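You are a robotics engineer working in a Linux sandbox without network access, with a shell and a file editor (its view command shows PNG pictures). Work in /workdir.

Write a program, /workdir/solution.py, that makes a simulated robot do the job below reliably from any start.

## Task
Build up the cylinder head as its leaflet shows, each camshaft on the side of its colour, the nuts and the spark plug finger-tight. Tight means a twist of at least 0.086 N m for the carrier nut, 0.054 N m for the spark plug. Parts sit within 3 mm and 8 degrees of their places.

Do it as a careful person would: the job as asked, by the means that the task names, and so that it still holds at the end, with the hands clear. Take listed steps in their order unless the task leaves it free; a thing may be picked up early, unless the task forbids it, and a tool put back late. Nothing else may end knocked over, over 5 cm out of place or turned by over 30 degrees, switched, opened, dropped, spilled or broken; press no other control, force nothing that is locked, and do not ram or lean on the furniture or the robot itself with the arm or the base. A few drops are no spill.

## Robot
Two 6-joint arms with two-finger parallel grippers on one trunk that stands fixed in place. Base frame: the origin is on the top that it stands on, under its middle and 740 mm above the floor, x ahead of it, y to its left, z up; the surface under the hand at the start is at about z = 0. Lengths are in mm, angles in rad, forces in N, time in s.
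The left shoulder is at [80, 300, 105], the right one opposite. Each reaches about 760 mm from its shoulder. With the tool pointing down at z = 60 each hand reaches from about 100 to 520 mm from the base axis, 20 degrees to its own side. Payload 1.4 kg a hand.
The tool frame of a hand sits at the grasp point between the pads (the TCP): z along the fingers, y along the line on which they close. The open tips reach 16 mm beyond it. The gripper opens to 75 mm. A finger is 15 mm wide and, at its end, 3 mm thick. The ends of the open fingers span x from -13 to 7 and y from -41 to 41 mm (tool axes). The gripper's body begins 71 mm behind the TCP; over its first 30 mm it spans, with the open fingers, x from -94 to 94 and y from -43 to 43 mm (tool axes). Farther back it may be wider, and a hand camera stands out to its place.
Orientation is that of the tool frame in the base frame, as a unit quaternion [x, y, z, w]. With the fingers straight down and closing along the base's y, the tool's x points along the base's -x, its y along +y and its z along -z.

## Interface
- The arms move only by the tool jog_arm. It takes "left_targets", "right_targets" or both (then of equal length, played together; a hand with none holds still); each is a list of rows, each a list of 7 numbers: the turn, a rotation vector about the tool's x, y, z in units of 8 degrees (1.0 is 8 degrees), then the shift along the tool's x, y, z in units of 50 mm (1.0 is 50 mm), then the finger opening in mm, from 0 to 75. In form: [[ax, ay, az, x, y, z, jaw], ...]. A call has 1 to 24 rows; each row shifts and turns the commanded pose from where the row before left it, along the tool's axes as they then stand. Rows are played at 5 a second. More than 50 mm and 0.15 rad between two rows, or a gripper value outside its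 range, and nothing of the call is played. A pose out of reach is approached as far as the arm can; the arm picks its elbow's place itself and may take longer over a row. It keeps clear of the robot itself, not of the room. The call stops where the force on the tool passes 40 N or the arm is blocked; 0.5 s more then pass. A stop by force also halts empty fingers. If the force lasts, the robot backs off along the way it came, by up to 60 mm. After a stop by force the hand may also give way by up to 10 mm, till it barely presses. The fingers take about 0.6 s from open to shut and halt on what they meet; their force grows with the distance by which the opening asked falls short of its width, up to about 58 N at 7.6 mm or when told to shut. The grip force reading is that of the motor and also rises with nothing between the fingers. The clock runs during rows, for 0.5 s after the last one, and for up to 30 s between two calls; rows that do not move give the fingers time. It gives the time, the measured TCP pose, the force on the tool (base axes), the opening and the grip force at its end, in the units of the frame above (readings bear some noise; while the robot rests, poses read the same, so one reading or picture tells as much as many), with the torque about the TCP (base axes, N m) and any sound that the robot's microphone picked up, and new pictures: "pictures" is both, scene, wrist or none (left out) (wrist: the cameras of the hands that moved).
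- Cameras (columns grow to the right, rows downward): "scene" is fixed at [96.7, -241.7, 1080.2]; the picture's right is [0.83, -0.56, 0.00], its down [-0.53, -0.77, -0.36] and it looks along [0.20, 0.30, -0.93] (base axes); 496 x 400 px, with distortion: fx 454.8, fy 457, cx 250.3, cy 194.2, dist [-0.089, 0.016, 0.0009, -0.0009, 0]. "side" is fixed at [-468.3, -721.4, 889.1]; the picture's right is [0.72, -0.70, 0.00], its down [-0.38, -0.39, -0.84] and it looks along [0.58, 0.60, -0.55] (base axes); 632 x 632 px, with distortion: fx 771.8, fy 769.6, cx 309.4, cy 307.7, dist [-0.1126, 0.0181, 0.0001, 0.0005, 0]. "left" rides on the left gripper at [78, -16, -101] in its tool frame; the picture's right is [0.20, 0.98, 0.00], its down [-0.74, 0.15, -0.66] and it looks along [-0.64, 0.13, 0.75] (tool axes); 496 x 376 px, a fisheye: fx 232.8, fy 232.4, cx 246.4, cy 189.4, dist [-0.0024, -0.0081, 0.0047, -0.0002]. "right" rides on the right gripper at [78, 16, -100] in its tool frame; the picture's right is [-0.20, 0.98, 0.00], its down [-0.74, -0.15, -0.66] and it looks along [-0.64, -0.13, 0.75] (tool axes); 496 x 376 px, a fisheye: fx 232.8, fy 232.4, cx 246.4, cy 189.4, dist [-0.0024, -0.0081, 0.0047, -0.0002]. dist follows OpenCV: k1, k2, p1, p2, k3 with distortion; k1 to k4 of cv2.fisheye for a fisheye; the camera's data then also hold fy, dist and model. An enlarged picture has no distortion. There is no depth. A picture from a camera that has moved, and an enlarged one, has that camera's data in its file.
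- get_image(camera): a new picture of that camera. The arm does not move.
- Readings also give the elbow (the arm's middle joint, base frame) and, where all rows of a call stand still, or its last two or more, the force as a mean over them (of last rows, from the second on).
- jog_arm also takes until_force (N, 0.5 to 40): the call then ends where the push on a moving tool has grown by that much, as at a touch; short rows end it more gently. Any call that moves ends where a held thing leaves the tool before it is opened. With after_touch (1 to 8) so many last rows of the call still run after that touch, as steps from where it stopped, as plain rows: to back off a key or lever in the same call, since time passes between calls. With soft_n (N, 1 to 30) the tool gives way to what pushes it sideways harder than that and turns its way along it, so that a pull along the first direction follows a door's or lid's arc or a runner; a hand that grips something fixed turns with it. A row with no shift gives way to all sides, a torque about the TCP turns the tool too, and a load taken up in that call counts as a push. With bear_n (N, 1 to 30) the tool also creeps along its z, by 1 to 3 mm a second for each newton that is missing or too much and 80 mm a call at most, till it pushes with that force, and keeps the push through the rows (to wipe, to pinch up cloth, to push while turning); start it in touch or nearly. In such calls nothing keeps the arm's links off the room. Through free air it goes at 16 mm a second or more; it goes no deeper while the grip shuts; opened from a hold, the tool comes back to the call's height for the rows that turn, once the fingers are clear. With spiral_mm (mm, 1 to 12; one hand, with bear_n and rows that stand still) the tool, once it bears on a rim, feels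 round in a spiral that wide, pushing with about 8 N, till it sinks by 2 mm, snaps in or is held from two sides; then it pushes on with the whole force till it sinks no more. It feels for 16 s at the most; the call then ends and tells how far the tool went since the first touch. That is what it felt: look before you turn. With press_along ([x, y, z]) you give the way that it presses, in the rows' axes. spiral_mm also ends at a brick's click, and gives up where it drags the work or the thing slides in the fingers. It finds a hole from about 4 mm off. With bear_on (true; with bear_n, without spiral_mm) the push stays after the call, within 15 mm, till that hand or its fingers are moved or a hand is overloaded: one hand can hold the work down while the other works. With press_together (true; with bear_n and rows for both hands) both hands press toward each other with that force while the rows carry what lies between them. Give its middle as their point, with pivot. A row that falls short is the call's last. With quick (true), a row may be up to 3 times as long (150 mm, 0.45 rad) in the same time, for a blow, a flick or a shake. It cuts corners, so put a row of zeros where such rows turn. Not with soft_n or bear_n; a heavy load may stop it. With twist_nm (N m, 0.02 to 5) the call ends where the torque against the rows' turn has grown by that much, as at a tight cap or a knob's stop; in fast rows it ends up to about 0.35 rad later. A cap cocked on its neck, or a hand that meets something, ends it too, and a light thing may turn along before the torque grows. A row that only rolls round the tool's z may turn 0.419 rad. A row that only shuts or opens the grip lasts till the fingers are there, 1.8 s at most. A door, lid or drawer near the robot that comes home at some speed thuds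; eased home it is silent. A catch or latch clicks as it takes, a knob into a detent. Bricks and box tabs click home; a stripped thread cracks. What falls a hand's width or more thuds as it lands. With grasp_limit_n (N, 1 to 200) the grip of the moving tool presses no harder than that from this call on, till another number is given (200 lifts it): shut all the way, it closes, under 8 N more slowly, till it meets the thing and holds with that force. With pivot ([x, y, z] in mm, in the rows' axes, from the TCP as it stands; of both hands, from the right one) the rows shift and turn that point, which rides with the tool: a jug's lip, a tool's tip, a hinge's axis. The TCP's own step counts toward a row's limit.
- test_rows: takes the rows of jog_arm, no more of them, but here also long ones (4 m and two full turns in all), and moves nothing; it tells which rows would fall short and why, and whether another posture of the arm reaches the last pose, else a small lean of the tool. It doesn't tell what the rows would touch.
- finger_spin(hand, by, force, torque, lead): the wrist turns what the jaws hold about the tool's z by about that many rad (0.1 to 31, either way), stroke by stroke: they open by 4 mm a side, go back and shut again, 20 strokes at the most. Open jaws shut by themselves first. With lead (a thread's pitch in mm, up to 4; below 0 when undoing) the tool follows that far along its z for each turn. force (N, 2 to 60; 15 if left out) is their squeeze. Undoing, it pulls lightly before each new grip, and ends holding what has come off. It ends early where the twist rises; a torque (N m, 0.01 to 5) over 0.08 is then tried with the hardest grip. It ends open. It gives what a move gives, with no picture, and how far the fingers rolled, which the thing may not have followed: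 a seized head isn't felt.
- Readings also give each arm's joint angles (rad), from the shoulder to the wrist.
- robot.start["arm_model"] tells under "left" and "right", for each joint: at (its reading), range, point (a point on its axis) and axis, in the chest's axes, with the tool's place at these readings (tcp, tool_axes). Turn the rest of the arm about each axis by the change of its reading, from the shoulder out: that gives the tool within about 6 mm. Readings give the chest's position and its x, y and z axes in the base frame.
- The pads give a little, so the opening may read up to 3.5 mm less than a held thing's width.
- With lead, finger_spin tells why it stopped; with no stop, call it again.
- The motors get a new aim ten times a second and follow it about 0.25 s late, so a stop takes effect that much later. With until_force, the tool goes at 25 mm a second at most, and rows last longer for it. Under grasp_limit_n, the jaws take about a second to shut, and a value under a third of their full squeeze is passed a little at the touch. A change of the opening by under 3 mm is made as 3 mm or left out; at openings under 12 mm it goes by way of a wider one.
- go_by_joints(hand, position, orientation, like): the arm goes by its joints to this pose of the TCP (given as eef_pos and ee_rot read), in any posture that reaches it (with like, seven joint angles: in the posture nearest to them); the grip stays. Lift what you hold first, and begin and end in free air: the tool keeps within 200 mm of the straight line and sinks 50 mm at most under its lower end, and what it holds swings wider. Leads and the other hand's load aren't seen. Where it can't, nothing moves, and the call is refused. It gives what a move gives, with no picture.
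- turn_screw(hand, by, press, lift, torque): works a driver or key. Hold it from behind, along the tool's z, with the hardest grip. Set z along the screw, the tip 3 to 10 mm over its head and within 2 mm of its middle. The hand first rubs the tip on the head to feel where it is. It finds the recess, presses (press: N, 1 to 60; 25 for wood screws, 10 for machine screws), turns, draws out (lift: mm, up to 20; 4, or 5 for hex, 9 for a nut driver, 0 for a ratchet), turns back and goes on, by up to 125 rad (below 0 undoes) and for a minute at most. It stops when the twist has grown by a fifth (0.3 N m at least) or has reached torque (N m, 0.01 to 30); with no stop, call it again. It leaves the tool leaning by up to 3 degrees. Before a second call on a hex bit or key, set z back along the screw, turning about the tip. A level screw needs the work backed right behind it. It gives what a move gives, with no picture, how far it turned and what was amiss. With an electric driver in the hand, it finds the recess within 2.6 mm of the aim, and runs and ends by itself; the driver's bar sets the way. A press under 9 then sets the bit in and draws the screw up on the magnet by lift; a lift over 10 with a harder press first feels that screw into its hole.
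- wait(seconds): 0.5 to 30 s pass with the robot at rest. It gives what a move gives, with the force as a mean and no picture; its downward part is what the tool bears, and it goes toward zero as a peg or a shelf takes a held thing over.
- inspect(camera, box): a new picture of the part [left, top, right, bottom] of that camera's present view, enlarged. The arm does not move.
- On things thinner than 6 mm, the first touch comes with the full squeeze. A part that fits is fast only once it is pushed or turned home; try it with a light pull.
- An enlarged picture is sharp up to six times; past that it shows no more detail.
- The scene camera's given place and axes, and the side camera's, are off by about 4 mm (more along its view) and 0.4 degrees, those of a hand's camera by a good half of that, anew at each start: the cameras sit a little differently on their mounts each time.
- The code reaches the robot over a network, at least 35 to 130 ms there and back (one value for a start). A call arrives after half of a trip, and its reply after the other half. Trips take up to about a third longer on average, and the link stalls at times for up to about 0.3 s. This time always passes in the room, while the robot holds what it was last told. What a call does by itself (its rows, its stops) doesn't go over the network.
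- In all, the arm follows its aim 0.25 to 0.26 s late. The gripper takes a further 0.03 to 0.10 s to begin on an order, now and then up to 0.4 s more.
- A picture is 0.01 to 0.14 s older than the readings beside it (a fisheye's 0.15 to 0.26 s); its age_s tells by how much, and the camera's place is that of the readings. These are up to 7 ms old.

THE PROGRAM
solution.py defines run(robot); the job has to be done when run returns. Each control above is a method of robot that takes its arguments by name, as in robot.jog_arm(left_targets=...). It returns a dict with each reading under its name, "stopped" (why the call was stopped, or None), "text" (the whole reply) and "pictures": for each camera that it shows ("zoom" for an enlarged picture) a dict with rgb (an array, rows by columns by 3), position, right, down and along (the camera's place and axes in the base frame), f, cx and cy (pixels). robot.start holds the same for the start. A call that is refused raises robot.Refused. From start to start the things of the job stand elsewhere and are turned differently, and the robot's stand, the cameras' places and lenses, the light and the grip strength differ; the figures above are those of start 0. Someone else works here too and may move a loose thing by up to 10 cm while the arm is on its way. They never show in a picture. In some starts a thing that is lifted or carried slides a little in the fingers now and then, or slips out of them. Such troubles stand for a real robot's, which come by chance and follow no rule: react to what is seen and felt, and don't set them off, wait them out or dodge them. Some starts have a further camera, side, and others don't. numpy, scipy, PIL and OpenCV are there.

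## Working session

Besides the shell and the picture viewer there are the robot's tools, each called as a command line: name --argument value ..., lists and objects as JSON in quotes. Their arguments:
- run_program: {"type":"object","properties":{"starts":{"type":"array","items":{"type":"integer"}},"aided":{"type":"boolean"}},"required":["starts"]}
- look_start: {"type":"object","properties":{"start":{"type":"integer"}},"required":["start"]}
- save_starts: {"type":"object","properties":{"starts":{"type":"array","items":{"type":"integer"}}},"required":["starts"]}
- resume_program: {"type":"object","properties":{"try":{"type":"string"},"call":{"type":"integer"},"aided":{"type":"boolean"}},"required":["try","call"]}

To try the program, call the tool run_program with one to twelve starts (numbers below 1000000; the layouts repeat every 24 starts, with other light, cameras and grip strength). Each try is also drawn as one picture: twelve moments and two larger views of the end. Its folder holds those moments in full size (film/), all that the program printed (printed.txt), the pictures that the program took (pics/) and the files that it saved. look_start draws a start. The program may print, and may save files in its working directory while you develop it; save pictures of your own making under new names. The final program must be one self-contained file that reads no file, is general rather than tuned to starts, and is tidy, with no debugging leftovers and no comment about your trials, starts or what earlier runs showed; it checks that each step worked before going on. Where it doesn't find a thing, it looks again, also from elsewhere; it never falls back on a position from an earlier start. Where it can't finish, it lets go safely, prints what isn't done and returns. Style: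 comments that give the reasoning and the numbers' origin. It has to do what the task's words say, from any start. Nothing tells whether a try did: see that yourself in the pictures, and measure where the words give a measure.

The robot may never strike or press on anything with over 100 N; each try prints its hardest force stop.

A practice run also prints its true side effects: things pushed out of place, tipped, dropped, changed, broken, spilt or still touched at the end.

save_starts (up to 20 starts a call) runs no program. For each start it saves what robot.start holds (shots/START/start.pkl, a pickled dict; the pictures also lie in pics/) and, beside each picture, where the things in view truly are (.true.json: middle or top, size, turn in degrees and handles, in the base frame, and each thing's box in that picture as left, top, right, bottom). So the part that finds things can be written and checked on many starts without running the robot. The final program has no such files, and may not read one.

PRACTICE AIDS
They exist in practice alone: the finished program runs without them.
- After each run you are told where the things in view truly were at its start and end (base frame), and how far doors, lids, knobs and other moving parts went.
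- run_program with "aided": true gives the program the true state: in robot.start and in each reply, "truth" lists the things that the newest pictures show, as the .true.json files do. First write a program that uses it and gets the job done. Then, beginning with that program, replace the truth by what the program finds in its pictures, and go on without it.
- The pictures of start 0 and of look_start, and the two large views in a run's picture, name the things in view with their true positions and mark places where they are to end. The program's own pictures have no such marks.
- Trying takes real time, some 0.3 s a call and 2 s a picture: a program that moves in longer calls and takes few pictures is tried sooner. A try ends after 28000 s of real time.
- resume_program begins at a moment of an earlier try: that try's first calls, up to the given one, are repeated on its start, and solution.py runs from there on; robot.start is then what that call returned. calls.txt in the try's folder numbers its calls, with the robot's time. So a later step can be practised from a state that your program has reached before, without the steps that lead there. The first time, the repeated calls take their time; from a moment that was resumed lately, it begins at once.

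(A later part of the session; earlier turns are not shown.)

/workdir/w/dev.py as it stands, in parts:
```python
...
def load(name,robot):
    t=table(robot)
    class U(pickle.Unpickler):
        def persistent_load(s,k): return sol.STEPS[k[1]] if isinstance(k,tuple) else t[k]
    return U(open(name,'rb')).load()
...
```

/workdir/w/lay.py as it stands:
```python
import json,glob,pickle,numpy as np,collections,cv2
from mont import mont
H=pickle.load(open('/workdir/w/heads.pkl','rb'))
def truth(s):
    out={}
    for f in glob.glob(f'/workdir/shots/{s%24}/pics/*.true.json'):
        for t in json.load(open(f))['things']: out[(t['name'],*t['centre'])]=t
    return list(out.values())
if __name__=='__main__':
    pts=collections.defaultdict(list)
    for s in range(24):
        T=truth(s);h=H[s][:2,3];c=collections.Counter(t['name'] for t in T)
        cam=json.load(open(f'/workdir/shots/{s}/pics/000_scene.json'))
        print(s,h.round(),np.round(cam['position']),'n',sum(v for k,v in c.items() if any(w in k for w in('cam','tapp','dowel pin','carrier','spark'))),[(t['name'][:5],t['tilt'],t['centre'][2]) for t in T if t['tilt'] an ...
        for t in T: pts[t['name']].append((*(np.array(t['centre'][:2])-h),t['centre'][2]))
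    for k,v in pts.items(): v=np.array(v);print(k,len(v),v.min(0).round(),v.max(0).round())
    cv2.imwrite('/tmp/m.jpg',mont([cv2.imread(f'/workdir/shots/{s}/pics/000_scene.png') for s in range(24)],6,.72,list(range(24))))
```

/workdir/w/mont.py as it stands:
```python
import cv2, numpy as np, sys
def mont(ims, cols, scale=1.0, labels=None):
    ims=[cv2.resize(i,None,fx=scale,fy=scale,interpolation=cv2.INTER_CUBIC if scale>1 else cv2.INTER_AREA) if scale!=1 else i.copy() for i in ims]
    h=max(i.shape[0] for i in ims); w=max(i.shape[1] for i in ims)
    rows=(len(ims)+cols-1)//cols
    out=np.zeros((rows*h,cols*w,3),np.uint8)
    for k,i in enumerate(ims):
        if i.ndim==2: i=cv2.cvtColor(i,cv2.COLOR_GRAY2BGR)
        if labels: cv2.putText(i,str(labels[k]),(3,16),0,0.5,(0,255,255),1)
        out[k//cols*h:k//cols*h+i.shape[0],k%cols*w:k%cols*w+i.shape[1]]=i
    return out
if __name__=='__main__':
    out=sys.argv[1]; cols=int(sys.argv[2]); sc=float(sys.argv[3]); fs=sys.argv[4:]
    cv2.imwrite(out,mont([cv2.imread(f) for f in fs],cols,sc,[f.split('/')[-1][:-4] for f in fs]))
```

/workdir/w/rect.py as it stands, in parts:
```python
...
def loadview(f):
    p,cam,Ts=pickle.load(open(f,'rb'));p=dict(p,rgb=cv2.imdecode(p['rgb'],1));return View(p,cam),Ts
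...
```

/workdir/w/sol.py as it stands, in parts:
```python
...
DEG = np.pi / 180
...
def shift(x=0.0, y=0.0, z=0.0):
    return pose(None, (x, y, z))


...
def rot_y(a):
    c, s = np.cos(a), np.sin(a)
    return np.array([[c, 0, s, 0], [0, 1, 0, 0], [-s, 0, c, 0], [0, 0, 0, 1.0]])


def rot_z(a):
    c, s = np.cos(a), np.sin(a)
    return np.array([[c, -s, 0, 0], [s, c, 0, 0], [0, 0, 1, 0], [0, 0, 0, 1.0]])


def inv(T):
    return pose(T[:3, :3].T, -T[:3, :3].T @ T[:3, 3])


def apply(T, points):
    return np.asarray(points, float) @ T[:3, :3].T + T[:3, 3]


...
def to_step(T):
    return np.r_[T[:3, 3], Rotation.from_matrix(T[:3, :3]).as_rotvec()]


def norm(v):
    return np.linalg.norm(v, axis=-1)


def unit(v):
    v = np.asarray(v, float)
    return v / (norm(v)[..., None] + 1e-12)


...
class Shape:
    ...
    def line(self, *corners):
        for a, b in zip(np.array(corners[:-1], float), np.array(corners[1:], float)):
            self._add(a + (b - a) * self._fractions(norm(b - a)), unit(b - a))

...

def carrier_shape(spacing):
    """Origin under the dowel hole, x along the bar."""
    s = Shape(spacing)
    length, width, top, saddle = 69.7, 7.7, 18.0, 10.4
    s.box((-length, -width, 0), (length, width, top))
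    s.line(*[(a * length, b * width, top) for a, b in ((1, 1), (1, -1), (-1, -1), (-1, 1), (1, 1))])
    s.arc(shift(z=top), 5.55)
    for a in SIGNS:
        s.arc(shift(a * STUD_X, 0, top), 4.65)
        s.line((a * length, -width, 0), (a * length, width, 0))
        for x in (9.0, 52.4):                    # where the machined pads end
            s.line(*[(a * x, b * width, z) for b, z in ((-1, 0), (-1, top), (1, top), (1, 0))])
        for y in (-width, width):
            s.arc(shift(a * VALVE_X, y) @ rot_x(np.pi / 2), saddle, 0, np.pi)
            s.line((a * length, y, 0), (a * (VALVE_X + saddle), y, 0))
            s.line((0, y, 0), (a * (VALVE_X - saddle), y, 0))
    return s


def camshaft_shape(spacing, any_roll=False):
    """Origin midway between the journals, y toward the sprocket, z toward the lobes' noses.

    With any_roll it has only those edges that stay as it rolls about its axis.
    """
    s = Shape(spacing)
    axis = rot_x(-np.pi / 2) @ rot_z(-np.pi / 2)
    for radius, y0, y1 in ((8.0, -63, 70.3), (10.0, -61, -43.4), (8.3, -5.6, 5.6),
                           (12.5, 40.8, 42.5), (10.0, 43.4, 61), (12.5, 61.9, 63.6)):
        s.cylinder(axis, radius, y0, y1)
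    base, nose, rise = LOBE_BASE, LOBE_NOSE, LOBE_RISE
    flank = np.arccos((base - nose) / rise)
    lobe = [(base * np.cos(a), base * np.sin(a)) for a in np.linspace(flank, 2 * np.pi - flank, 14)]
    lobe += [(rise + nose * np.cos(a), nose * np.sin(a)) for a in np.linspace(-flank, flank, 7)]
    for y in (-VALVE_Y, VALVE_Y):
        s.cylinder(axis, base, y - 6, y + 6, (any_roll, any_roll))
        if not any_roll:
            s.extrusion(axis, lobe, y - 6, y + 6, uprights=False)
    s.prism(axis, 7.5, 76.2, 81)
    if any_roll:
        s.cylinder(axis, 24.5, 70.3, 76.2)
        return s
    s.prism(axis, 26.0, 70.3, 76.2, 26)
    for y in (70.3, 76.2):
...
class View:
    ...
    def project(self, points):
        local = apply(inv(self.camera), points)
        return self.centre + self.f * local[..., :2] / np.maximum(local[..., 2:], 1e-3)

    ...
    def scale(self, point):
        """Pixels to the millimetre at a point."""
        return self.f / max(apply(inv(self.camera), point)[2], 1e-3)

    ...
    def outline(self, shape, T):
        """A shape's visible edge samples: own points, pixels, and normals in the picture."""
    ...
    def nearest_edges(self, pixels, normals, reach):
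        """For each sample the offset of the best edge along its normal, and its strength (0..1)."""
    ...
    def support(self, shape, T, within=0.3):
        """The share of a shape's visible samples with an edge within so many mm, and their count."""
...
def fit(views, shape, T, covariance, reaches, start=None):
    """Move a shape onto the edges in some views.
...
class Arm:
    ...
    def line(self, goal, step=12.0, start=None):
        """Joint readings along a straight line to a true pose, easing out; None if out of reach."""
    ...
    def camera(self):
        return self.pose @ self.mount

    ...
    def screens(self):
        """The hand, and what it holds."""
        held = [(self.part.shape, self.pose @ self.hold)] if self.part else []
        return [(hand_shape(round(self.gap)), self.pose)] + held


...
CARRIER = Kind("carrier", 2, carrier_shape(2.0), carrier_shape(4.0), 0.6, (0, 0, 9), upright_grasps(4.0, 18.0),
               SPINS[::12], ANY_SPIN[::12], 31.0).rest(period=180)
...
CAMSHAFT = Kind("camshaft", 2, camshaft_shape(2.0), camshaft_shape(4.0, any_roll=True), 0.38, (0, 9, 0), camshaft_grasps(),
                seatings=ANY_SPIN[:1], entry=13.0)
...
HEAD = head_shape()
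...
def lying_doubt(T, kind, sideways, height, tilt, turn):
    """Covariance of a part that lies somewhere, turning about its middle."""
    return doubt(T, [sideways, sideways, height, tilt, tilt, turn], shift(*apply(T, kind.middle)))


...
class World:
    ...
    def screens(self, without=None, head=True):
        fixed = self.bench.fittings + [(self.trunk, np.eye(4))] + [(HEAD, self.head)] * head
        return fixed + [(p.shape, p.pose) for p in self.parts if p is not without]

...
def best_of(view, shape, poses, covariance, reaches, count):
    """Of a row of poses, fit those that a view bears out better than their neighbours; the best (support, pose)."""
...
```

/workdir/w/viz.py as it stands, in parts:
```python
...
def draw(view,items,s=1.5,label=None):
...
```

resume_program --try "028_start9" --call 841 --aided true

```text
start 9: the program ran to its end; ended at 1502 s after 172 calls; force stops 0; side effects: none; picture: runs/031_start9/film.png
truly, at the start (base frame, mm): blue inlet camshaft middle [452.0, 285.0, 34.0], turned -90.0 degrees; red exhaust camshaft middle [368.0, 285.0, 34.0], turned -90.0 degrees; bucket tappet middle [313.0, 243.0, 11.0], turned -104.0 degrees; bucket tappet middle [536.0, 183.0, 11.0], turned 98.0 degrees; bucket tappet middle [128.0, 242.0, 11.0], turned 97.0 degrees; bucket tappet middle [515.0, 336.0, 11.0], turned 86.0 degrees; dowel pin middle [236.0, 129.0, 12.0], turned -93.0 degrees; cam carrier middle [318.0, -116.0, 9.0], turned 133.0 degrees; dowel pin middle [515.0, 24.0, 12.0], turned 154.0 degrees; cam carrier middle [267.0, 226.0, 9.0], turned 176.0 degrees; carrier nut middle [269.0, -24.0, 6.0], turned 0.0 degrees; carrier nut middle [522.0, -8.0, 6.0], turned 1.0 degrees; carrier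 nut middle [157.0, 78.0, 6.0], turned 109.0 degrees; carrier nut middle [547.0, -192.0, 6.0], turned 139.0 degrees; spark plug middle [426.0, -123.0, 48.0], turned -101.0 degrees; large golden gear middle [377.0, -285.0, 19.0], turned -90.0 degrees
truly, at the end (base frame, mm): blue inlet camshaft middle [403.0, 89.0, 98.0], turned -90.0 degrees; red exhaust camshaft middle [327.0, 89.0, 98.0], turned -90.0 degrees; bucket tappet middle [403.0, 99.0, 73.0], turned 166.0 degrees; bucket tappet middle [403.0, 61.0, 73.0], turned 38.0 degrees; bucket tappet middle [327.0, 62.0, 73.0], turned 157.0 degrees; bucket tappet middle [327.0, 99.0, 73.0], turned 71.0 degrees; dowel pin middle [365.0, 132.0, 99.0], turned -4.0 degrees; cam carrier middle [366.0, 28.0, 107.0], turned 90.0 degrees; dowel pin middle [365.0, 28.0, 99.0], turned 154.0 degrees; cam carrier middle [267.0, 226.0, 9.0], turned 176.0 degrees; carrier nut middle [269.0, -24.0, 6.0], turned 0.0 degrees; carrier nut middle [522.0, -8.0, 6.0], turned 1.0 degrees; carrier nut middle [157.0, 78.0, 6.0], turned 109.0 degrees; carrier nut middle [547.0, -192.0, 6.0], turned 139.0 degrees; spark plug middle [365.0, 80.0, 99.0], turned -31.0 degrees; pin stand middle [433.0, -85.0, 12.0], turned -101.0 degrees
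END FAIL the carrier could not be fitted 9 calls 1013 real 277 cpu 14
```

```bash
cd /workdir/runs/031_start9; cut -c1-220 log.txt | head -120; ls dbg
```

```text
841 STEP 9 carrier
841  fetch carrier [304. -122. 9.] right grasp 2 0.85 6.87
850  cal right True 0.34 [10.4 4.2 14.2 0.1 -0.6 0.6]
853  cal right True 0.37 [14.7 5.7 -0.5 0.2 -0. -0.2]
857  cal right True 0.34 [10.1 9. 11.2 0.9 1.3 0.6]
860  cal right True 0.65 [11.6 -0.3 1.9 -0.4 0.1 0.4]
860   resid [0. 0. 0. 0. 0.1 0. ]
863  cal right True 0.41 [1.2 2.2 1.8 0.6 0.2 0. ]
866  cal right True 0.88 [0.6 7.9 -3.8 0.9 0.9 0.4]
866   resid [2.3 1. 1.4 5.2 0.9 1.2]
869  cal right True 0.85 [0.5 2.4 0.7 0.2 0.1 0.2]
869   resid [1.8 0.6 1.5 8.4 0.8 0.9]
869  offsets [10.9 -34.4 -31.6 60.7 25.3 17. ] foot [-8. 5.4 -18.6]
869  fetch carrier [304. -122. 9.] right grasp 2 0.85 5.47
872    part 0.84 [4. 7.4 -3.9] [-0.1 0.3 -0.4] | T [-47. -196. 9.] off [-4.2 -7.7 5. ] tilt 0/0
872  fetch carrier [308. -115. 9.] right grasp 2 0.85 5.40
875    part 0.72 [-2. -0.3 -2.1] [-0. 0.3 0.1] | T [-47. -196. 9.] off [-2.2 -7.4 3.2] tilt 0/1
878    part 0.83 [1.9 1.5 -0.7] [0.1 0. -0.2] | T [-47. -196. 9.] off [-4.1 -8.9 1.7] tilt 0/1
882    grasp [0.6 0.1 -0.6] gap 16.80 58.00
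884    loose 0.75 0.75 [0.2 -0. -0.1 0. -0.1 0. ]
884    held 0.75 0.51 16.80 [-0.4 0.3 0.2 0.2 0.2 0.3] | T [-48. -196. 28.] off [-3.8 -8.1 0.4] tilt 0/1
884  deliver seat 2.79 0.00 0.08
887    head 0.88 436 [-0.3 -1. -0.4]
888    loose 0.77 0.77 [-0.1 0. 0. -0. 0. -0. ]
888    held 0.77 0.76 16.80 [0.1 0.1 -0. -0.3 0.1 -0.1] | T [0. -55. 159.] off [2.3 -0.4 -1.5] tilt 0/0
900    head 0.89 236 [-0.5 -1.4 -1. ]
900    aim [1.9 -0.1 4.1] [0.6 -0.1 -0.4]
911    head 0.85 248 [-0.4 0.8 -0.2]
911    aim [1.3 -1. 0.3] [0.1 0.7 -0.1]
922    head 0.89 242 [-0. -0.5 0.2]
922    aim [0.3 0.3 0.2] [0.7 1.4 0. ]
923     z 30.00 [-2.1 1.4 26.1] [-0.5, -1.1, -1.7] | T [1. -51. 132.] off [3.1 -0.4 -1.1] tilt 1/1
924     z 26.50 [-2.2 1.1 22.2] [0.0, 1.9, -0.9] | T [0. -52. 128.] off [2.1 -1.1 -1.2] tilt 1/1
925     z 23.00 [-1.8 1.4 17.6] [0.9, 1.6, -1.5] | T [0. -51. 123.] off [1.7 -0.4 -1.6] tilt 1/1
926     z 19.50 [-1.6 1.5 15.5] [3.1, 3.9, 1.5] | T [0. -52. 121.] off [1.5 -1.5 -1.5] tilt 1/1
927     z 16.00 [-1.5 1.7 10.3] [2.0, 3.6, 0.7] | T [0. -52. 116.] off [1.5 -1.8 -1.3] tilt 1/1
928     z 12.50 [-0.7 1. 6.1] [2.6, 5.3, 0.5] | T [0. -52. 112.] off [0.7 -1.1 -1.1] tilt 0/1
929     z 9.00 [-1.2 1.7 3.6] [4.5, 5.2, 1.3] | T [0. -52. 109.] off [1.2 -1.8 -1.6] tilt 0/1
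930     z 5.50 [-1. 0.9 2. ] [4.0, 6.0, 2.2] | T [0. -52. 108.] off [1. -1. -1.] tilt 0/1
931     z 2.00 [-1.5 1.6 2.1] [3.2, 3.2, 0.6] | T [0. -52. 108.] off [1.5 -1.6 -1.1] tilt 1/0
932     z -1.50 [-0.7 1.3 1.6] [3.5, 4.3, 3.1] | T [0. -52. 108.] off [0.7 -1.2 -0.6] tilt 1/0
935    head 0.85 174 [-0.2 -0.2 0.1]
936    part 0.70 [-1.7 -1. 0.4] [1.3 0.9 -0.1] | T [0. -52. 107.] off [2.4 -0.3 -1.9] tilt 0/2
936   confirm carrier [-2.5 0.5 1.9] 1.85
936  fetch carrier [348. 22. 109.] left grasp 2 2.14 4.71
944    head 0.91 381 [-0.9 -0.5 -0.1]
945    part 0.79 [0.5 -0.9 -0.2] [-2.3 0.1 0.4] | T [0. -52. 107.] off [1.9 0.7 -1.7] tilt 0/1
948    part 0.79 [-0.7 -0.9 0.1] [0.1 -0.1 -0.1] | T [0. -52. 107.] off [2.5 1.5 -1.8] tilt 0/1
954    grasp [0.9 0.3 0. ] gap 16.80 58.30
956    loose 0.82 0.81 [-0.2 -0. 0.1 0.1 0.1 0. ]
956    held 0.82 0.66 16.80 [0.4 -0.2 0.4 -0.4 -0.2 0.4] | T [0. -52. 143.] off [2.7 1. -0.7] tilt 1/1
956  deliver seat 2.36 0.00 0.08
957    head 0.89 400 [0.3 0.4 -0. ]
958    loose 0.82 0.82 [-0.1 -0. 0.1 0. 0.1 0. ]
958    held 0.82 0.83 16.80 [0.1 -0. -0.1 -0.2 0.1 0.1] | T [0. -52. 143.] off [2.5 0.6 -0.7] tilt 1/1
962    head 0.92 260 [0.1 0.2 0. ]
962    aim [-0. -0.2 0. ] [-0.2 -0.8 0.1]
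963     z 30.00 [-2.2 0.5 27.7] [2.7, -2.2, -0.3] | T [0. -51. 134.] off [2.1 0.7 -0.7] tilt 0/1
964     z 26.50 [-1.4 0.5 24.5] [3.7, -3.7, 1.8] | T [1. -51. 130.] off [2.3 0.7 -1.5] tilt 0/1
965     z 23.00 [-1.6 0.5 20.3] [3.3, -3.5, 0.7] | T [1. -52. 126.] off [2.6 -0.4 -1.3] tilt 0/1
966     z 19.50 [-1.4 0.1 17.6] [4.2, -5.3, 2.4] | T [1. -52. 124.] off [2.4 -0. -0.6] tilt 0/1
967     z 16.00 [-1.6 0.4 14. ] [3.9, -3.9, 0.5] | T [0. -52. 120.] off [1.6 -0.3 -1. ] tilt 0/1
968     z 12.50 [-1.8 0.1 9. ] [2.9, -4.9, 0.6] | T [0. -52. 115.] off [1.8 -0.1 -1. ] tilt 0/1
969     z 9.00 [-1.7 -0.1 7.4] [4.1, -3.7, 1.3] | T [1. -52. 114.] off [2.7 0.2 -0.4] tilt 0/0
970     z 5.50 [-1.9 -0.2 4.2] [4.1, -4.8, 1.7] | T [1. -52. 110.] off [2.8 0.2 -1.2] tilt 0/0
971     z 2.00 [-2.4 -0.2 1.5] [-0.9, 0.4, 1.5] | T [0. -52. 107.] off [2.3 0.2 -1.5] tilt 0/1
972     z -1.50 [-2. -0.2 1.6] [-0.2, -1.8, 4.7] | T [0. -52. 107.] off [1.9 0.2 -1.6] tilt 0/1
975    head 0.90 223 [0.3 0.1 -0. ]
976    part 0.82 [0.3 0.3 0. ] [0.4 0.5 0. ] | T [0. -52. 107.] off [1.6 -0.1 -1.6] tilt 0/1
976   confirm carrier [-1.7 0.2 1.6] 0.93
976  fetch carrier [349. 22. 109.] left grasp 2 2.08 4.64
979    head 0.91 438 [0.2 1. 0. ]
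980    part 0.87 [1.3 0.8 -0.9] [3.2 -0.7 -0.1] | T [0. -52. 107.] off [0.3 -0.9 -0.8] tilt 0/3
982    part 0.81 [-0.5 -0.1 1.1] [-2.7 0.4 0.4] | T [0. -52. 107.] off [0.8 -0.8 -1.8] tilt 0/1
987    grasp [0.8 -0.2 0.3] gap 16.80 58.00
989    loose 0.81 0.81 [-0.1 -0. 0.1 -0. 0. 0. ]
989    held 0.81 0.74 16.80 [0.4 -0.3 0.2 0.4 -0.2 0.3] | T [-1. -50. 141.] off [1.4 -0.2 -1.5] tilt 1/1
989  deliver seat 2.39 0.00 0.08
990    head 0.89 386 [-0.6 -1. -0.2]
991    loose 0.83 0.83 [-0. -0. 0. -0. -0. -0.]
991    held 0.83 0.83 16.80 [0.1 -0. -0.1 -0. 0.1 0. ] | T [-1. -50. 141.] off [2.3 0.9 -1.3] tilt 1/1
998    head 0.90 254 [-0.2 0.2 -0.4]
998    aim [0.3 -0.2 0.9] [-0.4 -0.1 -0.2]
999     z 30.00 [-1.5 -0.2 29.4] [3.7, -4.8, 1.9] | T [1. -52. 136.] off [2.5 0.4 -0.4] tilt 0/0
1000     z 26.50 [-2. 0.1 25.2] [-1.3, -0.1, -1.3] | T [1. -52. 132.] off [3. 0. -0.2] tilt 0/0
1001     z 23.00 [-1.7 0.2 23.2] [1.2, -3.7, 0.2] | T [1. -52. 129.] off [2.7 -0. -1.2] tilt 0/0
1002     z 19.50 [-1.5 0.4 19.6] [1.8, -3.4, 0.4] | T [1. -52. 126.] off [2.5 -0.3 -0.6] tilt 0/0
1003     z 16.00 [-1.9 -0. 16.7] [3.1, -4.6, 1.1] | T [1. -52. 123.] off [2.9 0.1 -0.7] tilt 0/0
1004     z 12.50 [-2. -0.1 12.5] [2.5, -2.5, 1.4] | T [1. -52. 119.] off [2.9 0.2 -0.5] tilt 0/0
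1005     z 9.00 [-2. -0.2 9.3] [2.7, -3.8, 0.5] | T [1. -52. 116.] off [3. 0.2 -0.3] tilt 0/0
1006     z 5.50 [-1.5 0.2 6.1] [3.0, -4.9, 0.7] | T [1. -52. 112.] off [2.5 -0.2 -1.1] tilt 0/0
1007     z 2.00 [-1.8 -0.1 1.4] [-2.4, 1.2, -1.6] | T [1. -52. 108.] off [2.7 0.1 -0.4] tilt 0/0
1008     z -1.50 [-1.5 0.4 1.3] [-0.3, -2.9, 1.1] | T [1. -52. 108.] off [2.4 -0.4 -0.3] tilt 0/0
1009     z -5.00 [-1.2 0.3 1.1] [1.5, -4.8, 3.6] | T [1. -52. 107.] off [2.2 -0.3 -1.1] tilt 0/1
1012    head 0.92 220 [0.2 -0.3 0.2]
1013    part 0.82 [-0.1 -0.3 0.5] [0.9 0.8 0.1] | T [1. -52. 107.] off [2.3 0. -1.6] tilt 0/1
1013   confirm carrier [-1.4 0.1 1.6] 1.09
1013 END FAIL the carrier could not be fitted
0850_cal.jpg
0853_cal.jpg
0857_cal.jpg
0860_cal.jpg
0863_cal.jpg
0866_cal.jpg
0869_cal.jpg
0872.pkl
0872_part.jpg
0875.pkl
0875_part.jpg
0878.pkl
0878_part.jpg
0884.pkl
0884_held.jpg
0887_head.jpg
0888.pkl
0888_held.jpg
0900_head.jpg
0911_head.jpg
0922_head.jpg
0935_head.jpg
0936.pkl
0936_part.jpg
0944_head.jpg
0945.pkl
0945_part.jpg
0948.pkl
0948_part.jpg
0956.pkl
0956_held.jpg
0957_head.jpg
0958.pkl
0958_held.jpg
0962_head.jpg
0975_head.jpg
0976.pkl
0976_part.jpg
0979_head.jpg
0980.pkl
0980_part.jpg
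0982.pkl
0982_part.jpg
0989.pkl
0989_held.jpg
0990_head.jpg
0991.pkl
0991_held.jpg
0998_head.jpg
1012_head.jpg
1013.pkl
1013_part.jpg
```

```bash
cd /workdir/runs/031_start9/dbg; python ../../../w/mont.py /tmp/m.png 3 0.75 0850_cal.jpg 0853_cal.jpg 0866_cal.jpg 0976_part.jpg 0991_held.jpg 0878_part.jpg
```

```text
(no output)
```

View /tmp/m.png

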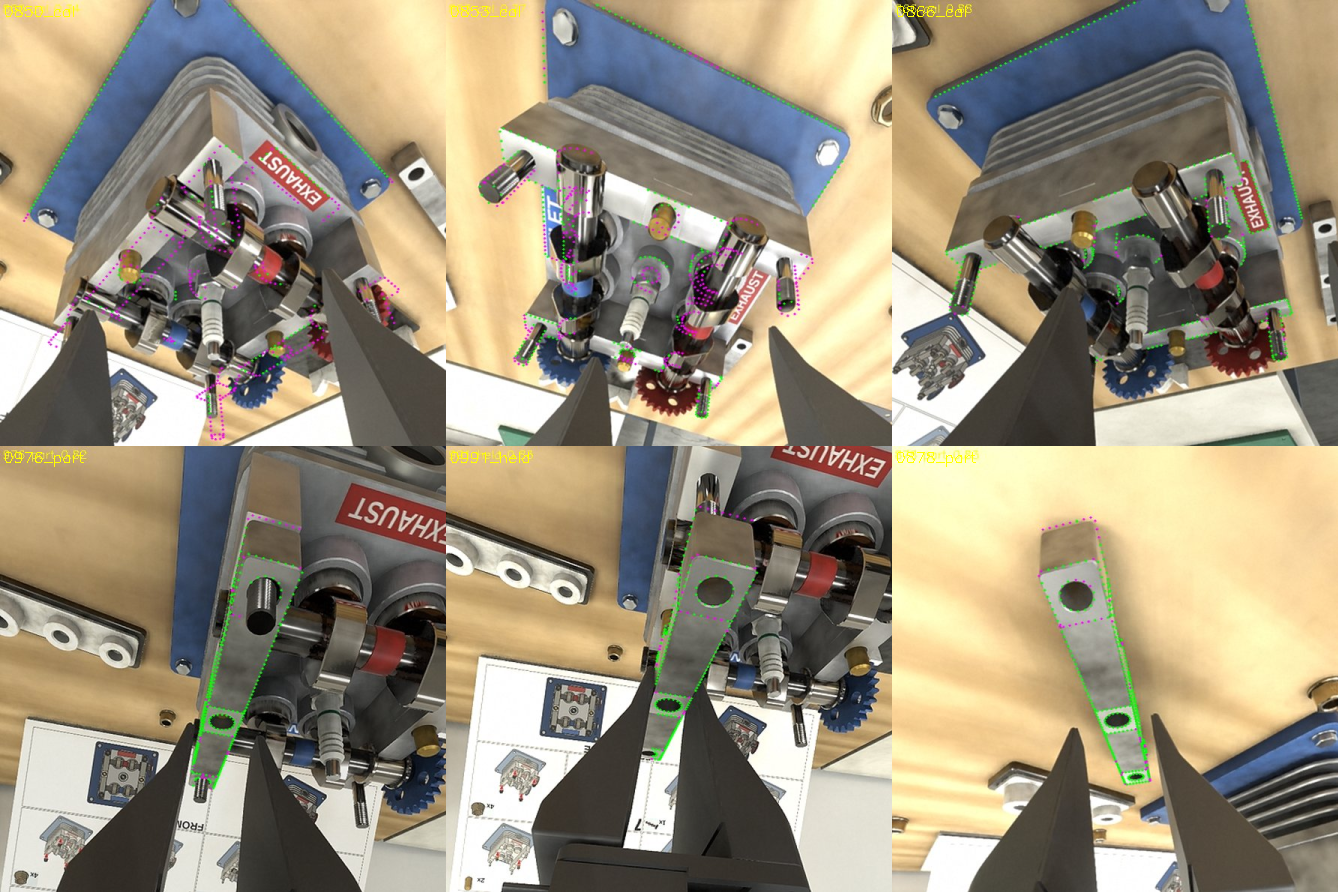

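```bash
cd /workdir/w; cat camfit.py rect.py viz.py
```

```text
from rect import *
import viz,sol
from mont import mont
sol.log=lambda *a:None
np.set_printoptions(precision=1,suppress=True,linewidth=200)
S=CAMSHAFT.shape;ims=[];rows=[]
for f in sorted(glob.glob('../runs/030_start9/dbg/*.pkl')):
    v,(T,)=loadview(f);held=glob.glob(f[:-4]+'_held.jpg')
    if held:
        pass
    P,info=fit([v],S,T,lying_doubt(T,CAMSHAFT,3,3,.05,.05),(1.5,1,.6,.4,.3))
    print(f[-8:],bool(held),round(v.support(S,T)[0],2),round(v.support(S,P)[0],2),to_step(inv(T)@P)*[1,1,1,57,57,57],'sd',np.sqrt(np.diag(np.linalg.inv(info)))[:3].round(2)*10)
    ims.append(viz.draw(v,[(S,P)],1.2))
    pts,pix,n=v.outline(S,P);sc=v.scale(P[:3,3]);miss,st=v.nearest_edges(pix,n,round(2*sc)/2)
    rad=pts*(1,0,1);r=norm(rad)
    dy=((v.project(apply(P,pts+(0,.1,0)))-pix)*n).sum(1)*10;dr=((v.project(apply(P,pts+.1*unit(rad)))-pix)*n).sum(1)*10
    rows+=[(round(p[1],1),round(a,1),m,s,b,c) for p,a,m,s,b,c in zip(pts,r,miss,st,dy,dr)]
rows=np.array(rows)
for y in np.unique(rows[:,0]):
    for lo,hi in((0,9),(9,11),(11,12.7),(12.7,21),(21,30)):
        g=rows[(rows[:,0]==y)&(rows[:,1]>lo)&(rows[:,1]<=hi)]
        if len(g)>40:
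            w=g[:,3];x=np.zeros(2)
            for _ in range(5):
                ww=w/(1+(g[:,2]-g[:,4:]@x)**2)**2;x=np.linalg.solve(g[:,4:].T@(g[:,4:]*ww[:,None])+np.eye(2),g[:,4:].T@(ww*g[:,2]))
            print(y,lo,len(g),round(w.mean(),2),x.round(2).tolist(),end=' | ')
cv2.imwrite('/tmp/m.jpg',mont([ims[0],ims[3],ims[-1]],3))
import pickle,cv2,numpy as np,glob,sys
from sol import *
def loadview(f):
    p,cam,Ts=pickle.load(open(f,'rb'));p=dict(p,rgb=cv2.imdecode(p['rgb'],1));return View(p,cam),Ts
def face(v,T,y,half=30,n=600):
    g=np.linspace(-half,half,n);X,Z=np.meshgrid(g,-g);P=apply(T,np.stack([X,np.full_like(X,y),Z],-1))
    return cv2.remap(v.rgb,v.project(P).astype(np.float32),None,cv2.INTER_CUBIC)[...,::-1].copy()
if __name__=='__main__':
    fs=sorted(glob.glob('../runs/030_start9/dbg/*.pkl'));print(fs[:6])
    v,(T,)=loadview(fs[3]);a=face(v,T,76.2);b=face(v,T,80.5)
    for im in(a,b):
        for r in(10,20,22,24,26): cv2.circle(im,(300,300),r*10,(0,255,255),1)
    cv2.imwrite('/tmp/m.jpg',np.hstack([a,b]))
import cv2, numpy as np
def draw(view,items,s=1.5,label=None):
    im=cv2.resize(view.rgb[:,:,::-1].copy(),None,fx=s,fy=s,interpolation=cv2.INTER_CUBIC)
    for k,(shape,T) in enumerate(items):
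        _,px,n=view.outline(shape,T)
        if len(px)==0: continue
        m,st=view.nearest_edges(px,n,1.5)
        for p,q in zip(px,st):
            cv2.circle(im,tuple(np.round(((p+.5)*s-.5)*8).astype(int)),8,(0,255,0) if q>.25 else (255,0,255),-1,cv2.LINE_AA,3)
    if label is not None: cv2.putText(im,str(label),(3,16),0,0.5,(0,255,255),1)
    return im
```

```bash
cd /workdir/w; cat > carfit.py <<'EOF'
from rect import *
import dev
head=None
class Rb: pass
job,_=dev.load('../runs/028_start9/snap/841.pkl',Rb())
head=job.world.head;seat=head@shift(0,-52,98)
ims=[]
for n in ('0936','0976','1013'):
    v,(T,)=loadview(f'../runs/031_start9/dbg/{n}.pkl')
    for z in (18,):
        X,Y=np.meshgrid(np.arange(-80,80,.125),-np.arange(-14,14,.125));P=apply(seat,np.stack([X,Y,np.full_like(X,z)],-1))
        im=cv2.remap(v.rgb,v.project(P).astype(np.float32),None,cv2.INTER_CUBIC)[...,::-1].copy()
        f=lambda x,y:(int(round((x+80)*8)),int(round((14-y)*8)))
        for x in(-71,-61,-52,-9,0,9,52,61,71): cv2.line(im,f(x,-14),f(x,-10),(0,255,255));cv2.line(im,f(x,14),f(x,10),(0,255,255))
        for y in(-8,8):
            for x in range(-80,80,10): cv2.line(im,f(x,y),f(x+2,y),(0,0,255))
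        ims.append(im)
v,(T,)=loadview(f'../runs/031_start9/dbg/0936.pkl')
for y in(-8,):
    X,Z=np.meshgrid(np.arange(-80,80,.125),24-np.arange(0,30,.125));P=apply(seat,np.stack([X,np.full_like(X,y),Z],-1))
    im=cv2.remap(v.rgb,v.project(P).astype(np.float32),None,cv2.INTER_CUBIC)[...,::-1].copy();ims.append(im)
cv2.imwrite('/tmp/m.png',np.vstack(ims))
EOF
python carfit.py
```

```text
(no output)
```

View /tmp/m.png

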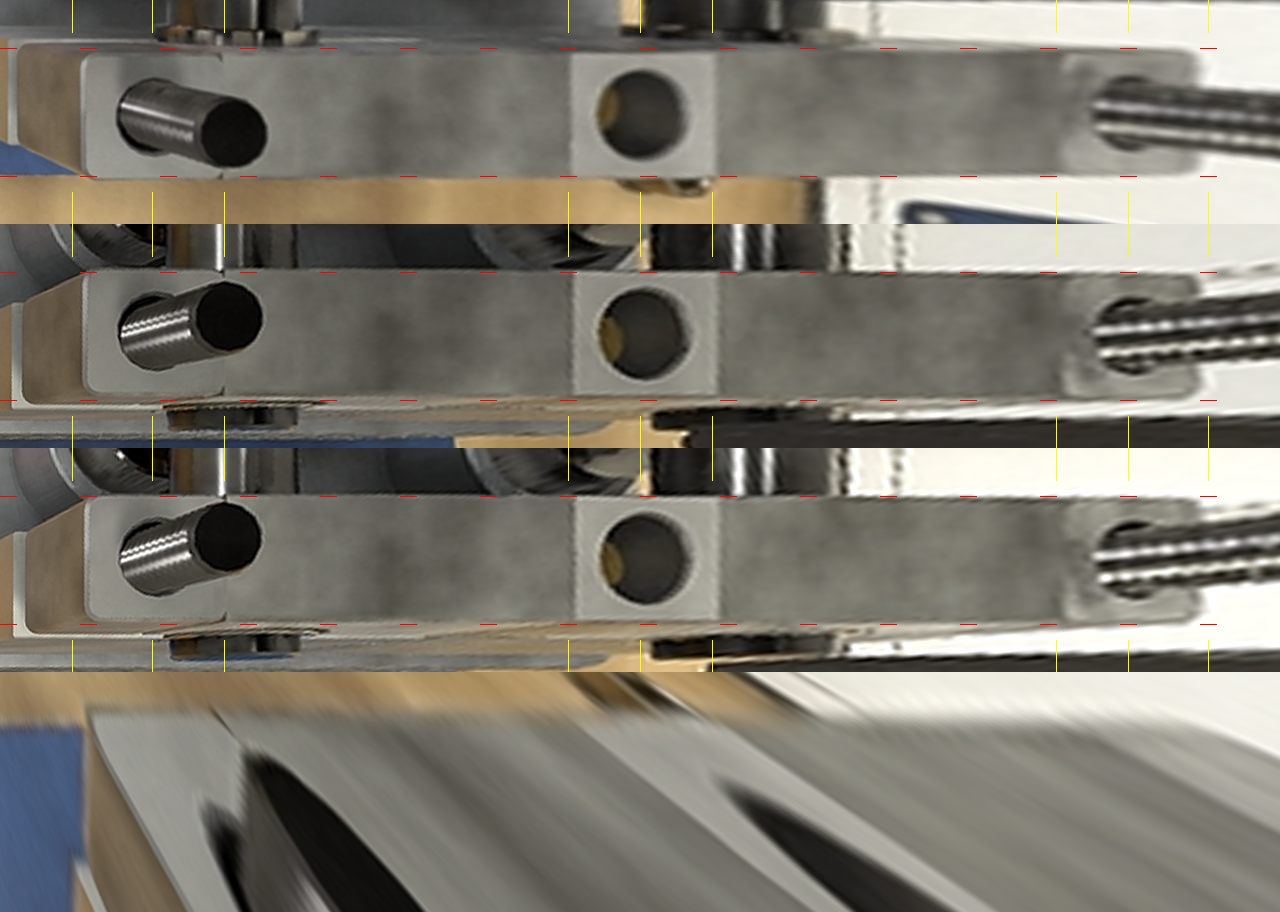

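```bash
cd /workdir/w; cat > carfit.py <<'EOF'
from rect import *
import dev,inspect,sol
np.set_printoptions(precision=2,suppress=True,linewidth=200)
class Rb: pass
job,_=dev.load('../runs/028_start9/snap/841.pkl',Rb())
head=job.world.head;seat=head@shift(0,-52,98)
src=inspect.getsource(sol.carrier_shape)
for L,W,H in((69.7,7.7,18),(69.7,7.9,18),(69.7,8,18),(69.9,8,18),(69.7,8,17.8)):
    g=dict(vars(sol));exec(src.replace('69.7, 7.7, 18.0',f'{L},{W},{H}'),g);S=g['carrier_shape'](2.0);print(L,W,H)
    for n in ('0936','0945','0948','0976','0980','0982','1013'):
        v,(T,)=loadview(f'../runs/031_start9/dbg/{n}.pkl');v.screens=job.world.screens()
        T0=seat if (inv(seat)@T)[0,0]>0 else seat@rot_z(np.pi)
        P,_=fit([v],S,T0,lying_doubt(T0,CARRIER,4,2,.05,.05),(1.5,1,.6,.4,.3))
        print('   ',n,round(v.support(S,P)[0],2),(inv(seat)@P)[:3,3],to_step(inv(T0)@P)[3:]*57)
EOF
python carfit.py
```

```text
69.7 7.7 18
    0936 0.73 [-1.07 -0.2   0.94] [-0.23  0.27  0.08]
    0945 0.79 [-1.72 -0.77  1.5 ] [-0.87  0.66  0.39]
    0948 0.85 [-1.04 -0.41  0.69] [ 2.51 -0.01  0.08]
    0976 0.83 [-1.63  0.19  1.55] [ 0.29  0.77 -0.05]
    0980 0.81 [-1.65  0.29  1.8 ] [ 0.22  0.68 -0.07]
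    0982 0.63 [-0.46  0.68  1.54] [1.29 0.35 0.78]
    1013 0.82 [-1.36  0.09  1.53] [0.66 0.79 0.09]
69.7 7.9 18
    0936 0.74 [ 1.09 -0.16 -0.34] [ 0.56 -1.19  0.43]
    0945 0.85 [-0.01 -0.58  0.22] [-0.64 -0.49  0.12]
    0948 0.9 [-0.16 -0.58  0.02] [ 1.9  -0.36 -0.03]
    0976 0.86 [-0.39  0.18  0.59] [-0.07  0.04 -0.25]
    0980 0.82 [-0.58 -0.3   0.79] [-2.07  0.18 -0.18]
    0982 0.83 [-0.13  0.34  1.23] [-1.62  0.2   0.08]
    1013 0.86 [-0.19  0.09  0.57] [ 0.15  0.1  -0.09]
69.7 8 18
    0936 0.65 [-1.16  0.14  1.01] [-0.01  0.33  0.  ]
    0945 0.78 [ 1.11 -0.44 -0.48] [-0.42 -1.36 -0.07]
    0948 0.82 [-0.24 -1.25  0.06] [-0.08 -0.17  0.01]
    0976 0.8 [-1.42 -0.25  1.39] [-0.42  0.66 -0.07]
    0980 0.82 [-0.38 -0.16  0.65] [-1.43  0.15 -0.15]
    0982 0.82 [0.43 0.42 0.83] [-1.61 -0.1  -0.03]
    1013 0.84 [ 0.61 -0.01  0.1 ] [-0.38 -0.5  -0.27]
69.9 8 18
    0936 0.65 [-0.72  0.12  0.69] [0.25 0.29 0.02]
    0945 0.79 [ 1.15 -0.52 -0.56] [-0.73 -1.14 -0.03]
    0948 0.82 [ 0.   -1.17 -0.12] [ 0.07 -0.15  0.04]
    0976 0.86 [-0.1  -0.32  0.35] [-1.7   0.11 -0.23]
    0980 0.84 [ 0.39 -0.11  0.01] [-1.76 -0.22 -0.27]
    0982 0.72 [-1.42  0.36  2.08] [-0.07  0.46  0.13]
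    1013 0.86 [ 0.65  0.05 -0.01] [-0.28 -0.27 -0.2 ]
69.7 8 17.8
    0936 0.75 [ 1.76 -0.26 -0.69] [ 0.58 -0.87  0.46]
    0945 0.79 [ 1.15 -0.42 -0.32] [-0.35 -1.39 -0.08]
    0948 0.82 [-0.24 -1.27  0.25] [-0.13 -0.18  0.01]
    0976 0.79 [-1.46 -0.27  1.62] [-0.46  0.68 -0.07]
    0980 0.82 [-0.05 -0.16  0.58] [-1.64  0.1  -0.16]
    0982 0.72 [-2.    0.31  2.72] [0.35 0.65 0.2 ]
    1013 0.85 [ 0.61 -0.01  0.29] [-0.39 -0.5  -0.27]
```

```bash
cd /workdir/runs/030_start9; grep -E "part|held|confirm|TROUBLE|fetch" log.txt | cut -c1-170; ls dbg/*.pkl | tr '\n' ' '
```

```text
459  fetch camshaft [437. 277. 34.] left grasp 182 2.13 4.68
463    part 0.70 [-0.4 -0.8 -1.2] [0.2 0.2 -0.3] | T [101.5 211.8 34. ] off [15.9 8.5 -0. ] tilt 0/0
465    part 0.68 [0.3 0.1 0.4] [0. -1.8 0.1] | T [101.5 211.8 34. ] off [15.7 8.4 -0.4] tilt 0/2
471    held 0.66 0.55 27.30 [-0.3 0.2 0.5 1.4 0.2 -1. ] | T [97.5 211.8 46. ] off [16.7 9.5 0.4] tilt 1/2
475    held 0.72 0.71 27.30 [-0.1 0.1 0.1 -0.1 -0.2 -0.1] | T [48.5 19.8 118. ] off [13.7 8.2 0.7] tilt 3/3
519    held 0.75 0.33 27.30 [-0.3 -0.1 0. 0.2 3.2 0.4] | T [52.5 17.8 102. ] off [15.1 9.8 1.1] tilt 3/3
520 TROUBLE the camshaft did not go in
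522    held 0.72 0.75 27.30 [0. 0. 0.1 -0.1 0. 0. ] | T [49.5 19.8 120. ] off [14.6 8.1 0.8] tilt 1/1
564    part 0.66 [0.5 0.4 -0.4] [0.2 3.8 -0. ] | T [53.5 15.8 98. ] off [14.8 7.7 0.6] tilt 3/4
564   confirm camshaft [0.6 0.1 -0.6] 3.73
dbg/0463.pkl dbg/0465.pkl dbg/0471.pkl dbg/0475.pkl dbg/0519.pkl dbg/0522.pkl dbg/0564.pkl 
```

```bash
cd /workdir/w; cat > camfit2.py <<'EOF'
from rect import *
import dev,inspect,sol
np.set_printoptions(precision=2,suppress=True,linewidth=200)
class Rb: pass
job,_=dev.load('../runs/028_start9/snap/459.pkl',Rb())
head=job.world.head;seat=head@shift(38,0,98)
src=inspect.getsource(sol.camshaft_shape)
def test(name,subs):
    s=src
    for a,b in subs: assert a in s,a;s=s.replace(a,b)
    g=dict(vars(sol));exec(s,g);S=g['camshaft_shape'](2.0);print(name)
    for n in ('0463','0465','0471','0475','0519','0522','0564'):
        v,(T,)=loadview(f'../runs/030_start9/dbg/{n}.pkl')
        P=T
        for _ in range(2): P,_=fit([v],S,P,lying_doubt(P,CAMSHAFT,3,3,.05,.05)+np.diag([0,0,0,0,.01,0]),(1.5,1,.6,.4,.3))
        print('   ',n,round(v.support(S,P)[0],2),(inv(seat)@P)[:3,3],to_step(inv(T)@P)[3:]*57)
    return S
test('now',[])
test('b',[('(12.5, 40.8, 42.5), (10.0, 43.4, 61)','(12.5, 41.2, 42.9), (10.0, 43.8, 61)'),('y - 6, y + 6','y - 6.4, y + 6.4'),('7.1, 6','6.95, 6')])
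EOF
python camfit2.py; python camfit.py | tail -1
```

```text
now
    0463 0.76 [ 47.74 193.65 -65.34] [-0.04 -0.28  0.05]
    0465 0.76 [ 47.9  194.12 -64.48] [ 0.02  1.52 -0.  ]
    0471 0.68 [ 42.83 193.96 -52.77] [-0.12 -0.16  0.05]
    0475 0.72 [-3.28  3.43 18.98] [-0.05 -0.02 -0.08]
    0519 0.75 [-0.7  -0.09  2.47] [ 0.01 -0.   -0.03]
    0522 0.73 [-2.93  3.57 21.07] [-0.03 -0.06  0.1 ]
    0564 0.71 [ 0.77 -0.96 -1.24] [ 0.07 -0.56 -0.  ]
b
    0463 0.77 [ 47.71 193.69 -65.27] [-0.04 -0.33  0.07]
    0465 0.79 [ 47.9  194.09 -64.5 ] [-0.02  1.48  0.01]
    0471 0.68 [ 42.81 193.98 -52.75] [-0.13 -0.15  0.06]
    0475 0.74 [-3.27  3.33 18.8 ] [-0.06 -0.01 -0.07]
    0519 0.76 [-0.63 -0.12  2.44] [-0.02 -0.08  0.04]
    0522 0.73 [-2.74  3.53 21.12] [-0.12 -0.18  0.26]
    0564 0.74 [ 0.78 -1.01 -1.26] [ 0.02 -0.58 -0.  ]
-61.0 9 103 0.61 [-0.08, 0.02] | -43.4 9 60 0.62 [0.37, -0.06] | -25.0 12.7 176 0.56 [-0.4, 0.14] | -13.0 12.7 215 0.9 [0.24, -0.06] | -5.6 0 49 0.87 [0.3, 0.18] | 13.0 12.7 176 0.8 [0.12, 0.16] | 25.0 12.7 222 0.84 [0.61, 0.15] | 40.8 11 133 0.58 [0.46, -0.03] | 42.5 11 142 0.69 [0.53, 0.03] | 43.4 9 89 0.39 [0.65, 0.17] | 76.2 11 63 0.6 [-0.01, -0.09] | 76.2 12.7 258 0.61 [-0.02, 0.04] | 76.2 21 728 0.5 [-0.05, 0.07] | 81.0 0 168 0.78 [0.21, -0.17] | 
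```

```bash
cd /workdir/w; python - <<'EOF'
import lay
t=lay.truth(9)
print([(x['name'],x.get('size')) for x in (t['things'] if isinstance(t,dict) else t) if 'cam' in x['name']][:4])
EOF
cat > camfit3.py <<'EOF'
from rect import *
import dev,viz
from mont import mont
np.set_printoptions(precision=2,suppress=True,linewidth=200)
class Rb: pass
S=CAMSHAFT.shape;rows=[];ims=[]
jobs={k:dev.load(f'../runs/028_start9/snap/{k}.pkl',Rb())[0] for k in (459,841)}
for run,k,ns,xs in(('031',841,('0936','0945','0948','0976','0980','0982','1013'),(38,-38)),('030',459,('0564',),(38,))):
  job=jobs[k];head=job.world.head
  for n in ns:
    v,(C,)=loadview(f'../runs/{run}_start9/dbg/{n}.pkl')
    for x in xs:
        seat=head@shift(x,0,98)
        v.screens=[(HEAD,head)]+[(p.shape,p.pose) for p in job.world.parts if p.seated and p.kind is not CAMSHAFT]+[(CARRIER.shape,C),(S,head@shift(-x,0,98))]*(run=='031')
        cov=lambda P:np.diag(np.square([.2,1,.1,.001,.05,.002]))
        sup,P=best_of(v,S,[seat@rot_y(a*DEG) for a in range(-6,7)],cov,(1.5,1,.6,.4,.3),3)
        print(n,x,round(sup,2),v.support(S,P)[1],to_step(inv(seat)@P)*[1,1,1,57,57,57],apply(inv(seat),v.camera[:3,3]).round())
        if n in('0564','0936','0980') and x==xs[-1]: ims.append(viz.draw(v,[(S,P)],1.2))
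        pts,pix,nn=v.outline(S,P);sc=v.scale(P[:3,3]);miss,st=v.nearest_edges(pix,nn,round(2*sc)/2)
        rad=pts*(1,0,1);r=norm(rad)
        dy=((v.project(apply(P,pts+(0,.1,0)))-pix)*nn).sum(1)*10;dr=((v.project(apply(P,pts+.1*unit(rad)))-pix)*nn).sum(1)*10
        rows+=[(round(p[1],1),round(a,1),m,s,b,c) for p,a,m,s,b,c in zip(pts,r,miss,st,dy,dr)]
rows=np.array(rows)
for y in np.unique(rows[:,0]):
    for lo,hi in((0,9),(9,11),(11,12.7),(12.7,21),(21,30)):
        g=rows[(rows[:,0]==y)&(rows[:,1]>lo)&(rows[:,1]<=hi)]
        if len(g)>40:
            w=g[:,3];x=np.zeros(2)
            for _ in range(5):
                ww=w/(1+(g[:,2]-g[:,4:]@x)**2)**2;x=np.linalg.solve(g[:,4:].T@(g[:,4:]*ww[:,None])+np.eye(2),g[:,4:].T@(ww*g[:,2]))
            print(y,lo,len(g),round(w.mean(),2),x.round(2).tolist(),end=' | ')
cv2.imwrite('/tmp/m.png',mont(ims,3))
EOF
python camfit3.py
```

```text
[('blue inlet camshaft', [144.0, 51.0, 51.0]), ('red exhaust camshaft', [144.0, 51.0, 51.0]), ('cam carrier', [18.0, 139.0, 18.0]), ('cam carrier', [18.0, 139.0, 18.0])]
0936 38 0.58 245 [ 0.05  0.75  0.02 -0.   -5.53  0.02] [-157.  -37.  105.]
0936 -38 0.47 214 [ 0.08  0.58  0.    0.    6.22 -0.01] [-81. -37. 105.]
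0945 38 0.62 410 [-0.05  1.02 -0.01  0.   -1.82  0.  ] [-162.  -69.  126.]
0945 -38 0.58 293 [ 0.43  0.82  0.1   0.01 -5.83 -0.03] [-86. -69. 126.]
0948 38 0.59 407 [-0.15  0.42 -0.04 -0.   -1.55  0.03] [-154.  -68.  105.]
0948 -38 0.54 199 [ 0.03  0.17  0.01  0.    3.99 -0.  ] [-78. -68. 105.]
0976 38 0.56 403 [-0.05  1.04 -0.02 -0.01 -1.94  0.04] [-155.  -66.  108.]
0976 -38 0.55 216 [-0.12  0.45 -0.01  0.    6.23 -0.02] [-79. -66. 108.]
0980 38 0.61 420 [-0.08  1.13 -0.02 -0.   -1.58  0.03] [-165.  -69.  127.]
0980 -38 0.65 277 [-0.24  1.04 -0.02  0.    9.76  0.03] [-89. -69. 127.]
0982 38 0.41 402 [ 0.21  0.64  0.07  0.01  7.03 -0.02] [-153.  -72.  100.]
0982 -38 0.56 210 [-0.01  1.05  0.02 -0.    6.19  0.01] [-77. -72. 100.]
1013 38 0.59 405 [-0.07  0.95 -0.01 -0.01 -1.49  0.03] [-153.  -69.  107.]
1013 -38 0.55 208 [-0.09  0.34 -0.01  0.    5.69 -0.01] [-77. -69. 107.]
0564 38 0.59 432 [ 0.39 -0.31 -0.03  0.01  3.3  -0.11] [-17. 137. 105.]
-63.0 0 300 0.51 [-0.35, 0.49] | -61.0 9 78 0.59 [0.21, -0.61] | -43.4 9 51 0.45 [0.22, -1.02] | -25.0 12.7 528 0.46 [0.06, -0.04] | -13.0 12.7 326 0.63 [-0.14, -0.02] | -5.6 0 225 0.45 [0.17, -0.27] | 4.7 0 46 0.85 [0.0, -0.06] | 5.6 0 189 0.4 [0.32, -0.05] | 13.0 12.7 379 0.61 [0.1, -0.08] | 25.0 12.7 227 0.59 [-0.01, -0.05] | 40.8 11 273 0.52 [0.16, -0.09] | 42.5 11 148 0.44 [-0.49, 0.08] | 61.0 9 73 0.71 [0.05, -0.24] | 61.9 11 108 0.71 [-0.16, 0.14] | 63.6 11 100 0.73 [-0.12, 0.28] | 70.3 0 74 0.56 [-0.37, -0.05] | 70.3 12.7 107 0.59 [0.22, -0.18] | 70.3 21 326 0.44 [-0.02, 0.05] | 76.2 21 104 0.42 [-0.05, -0.04] | 
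```

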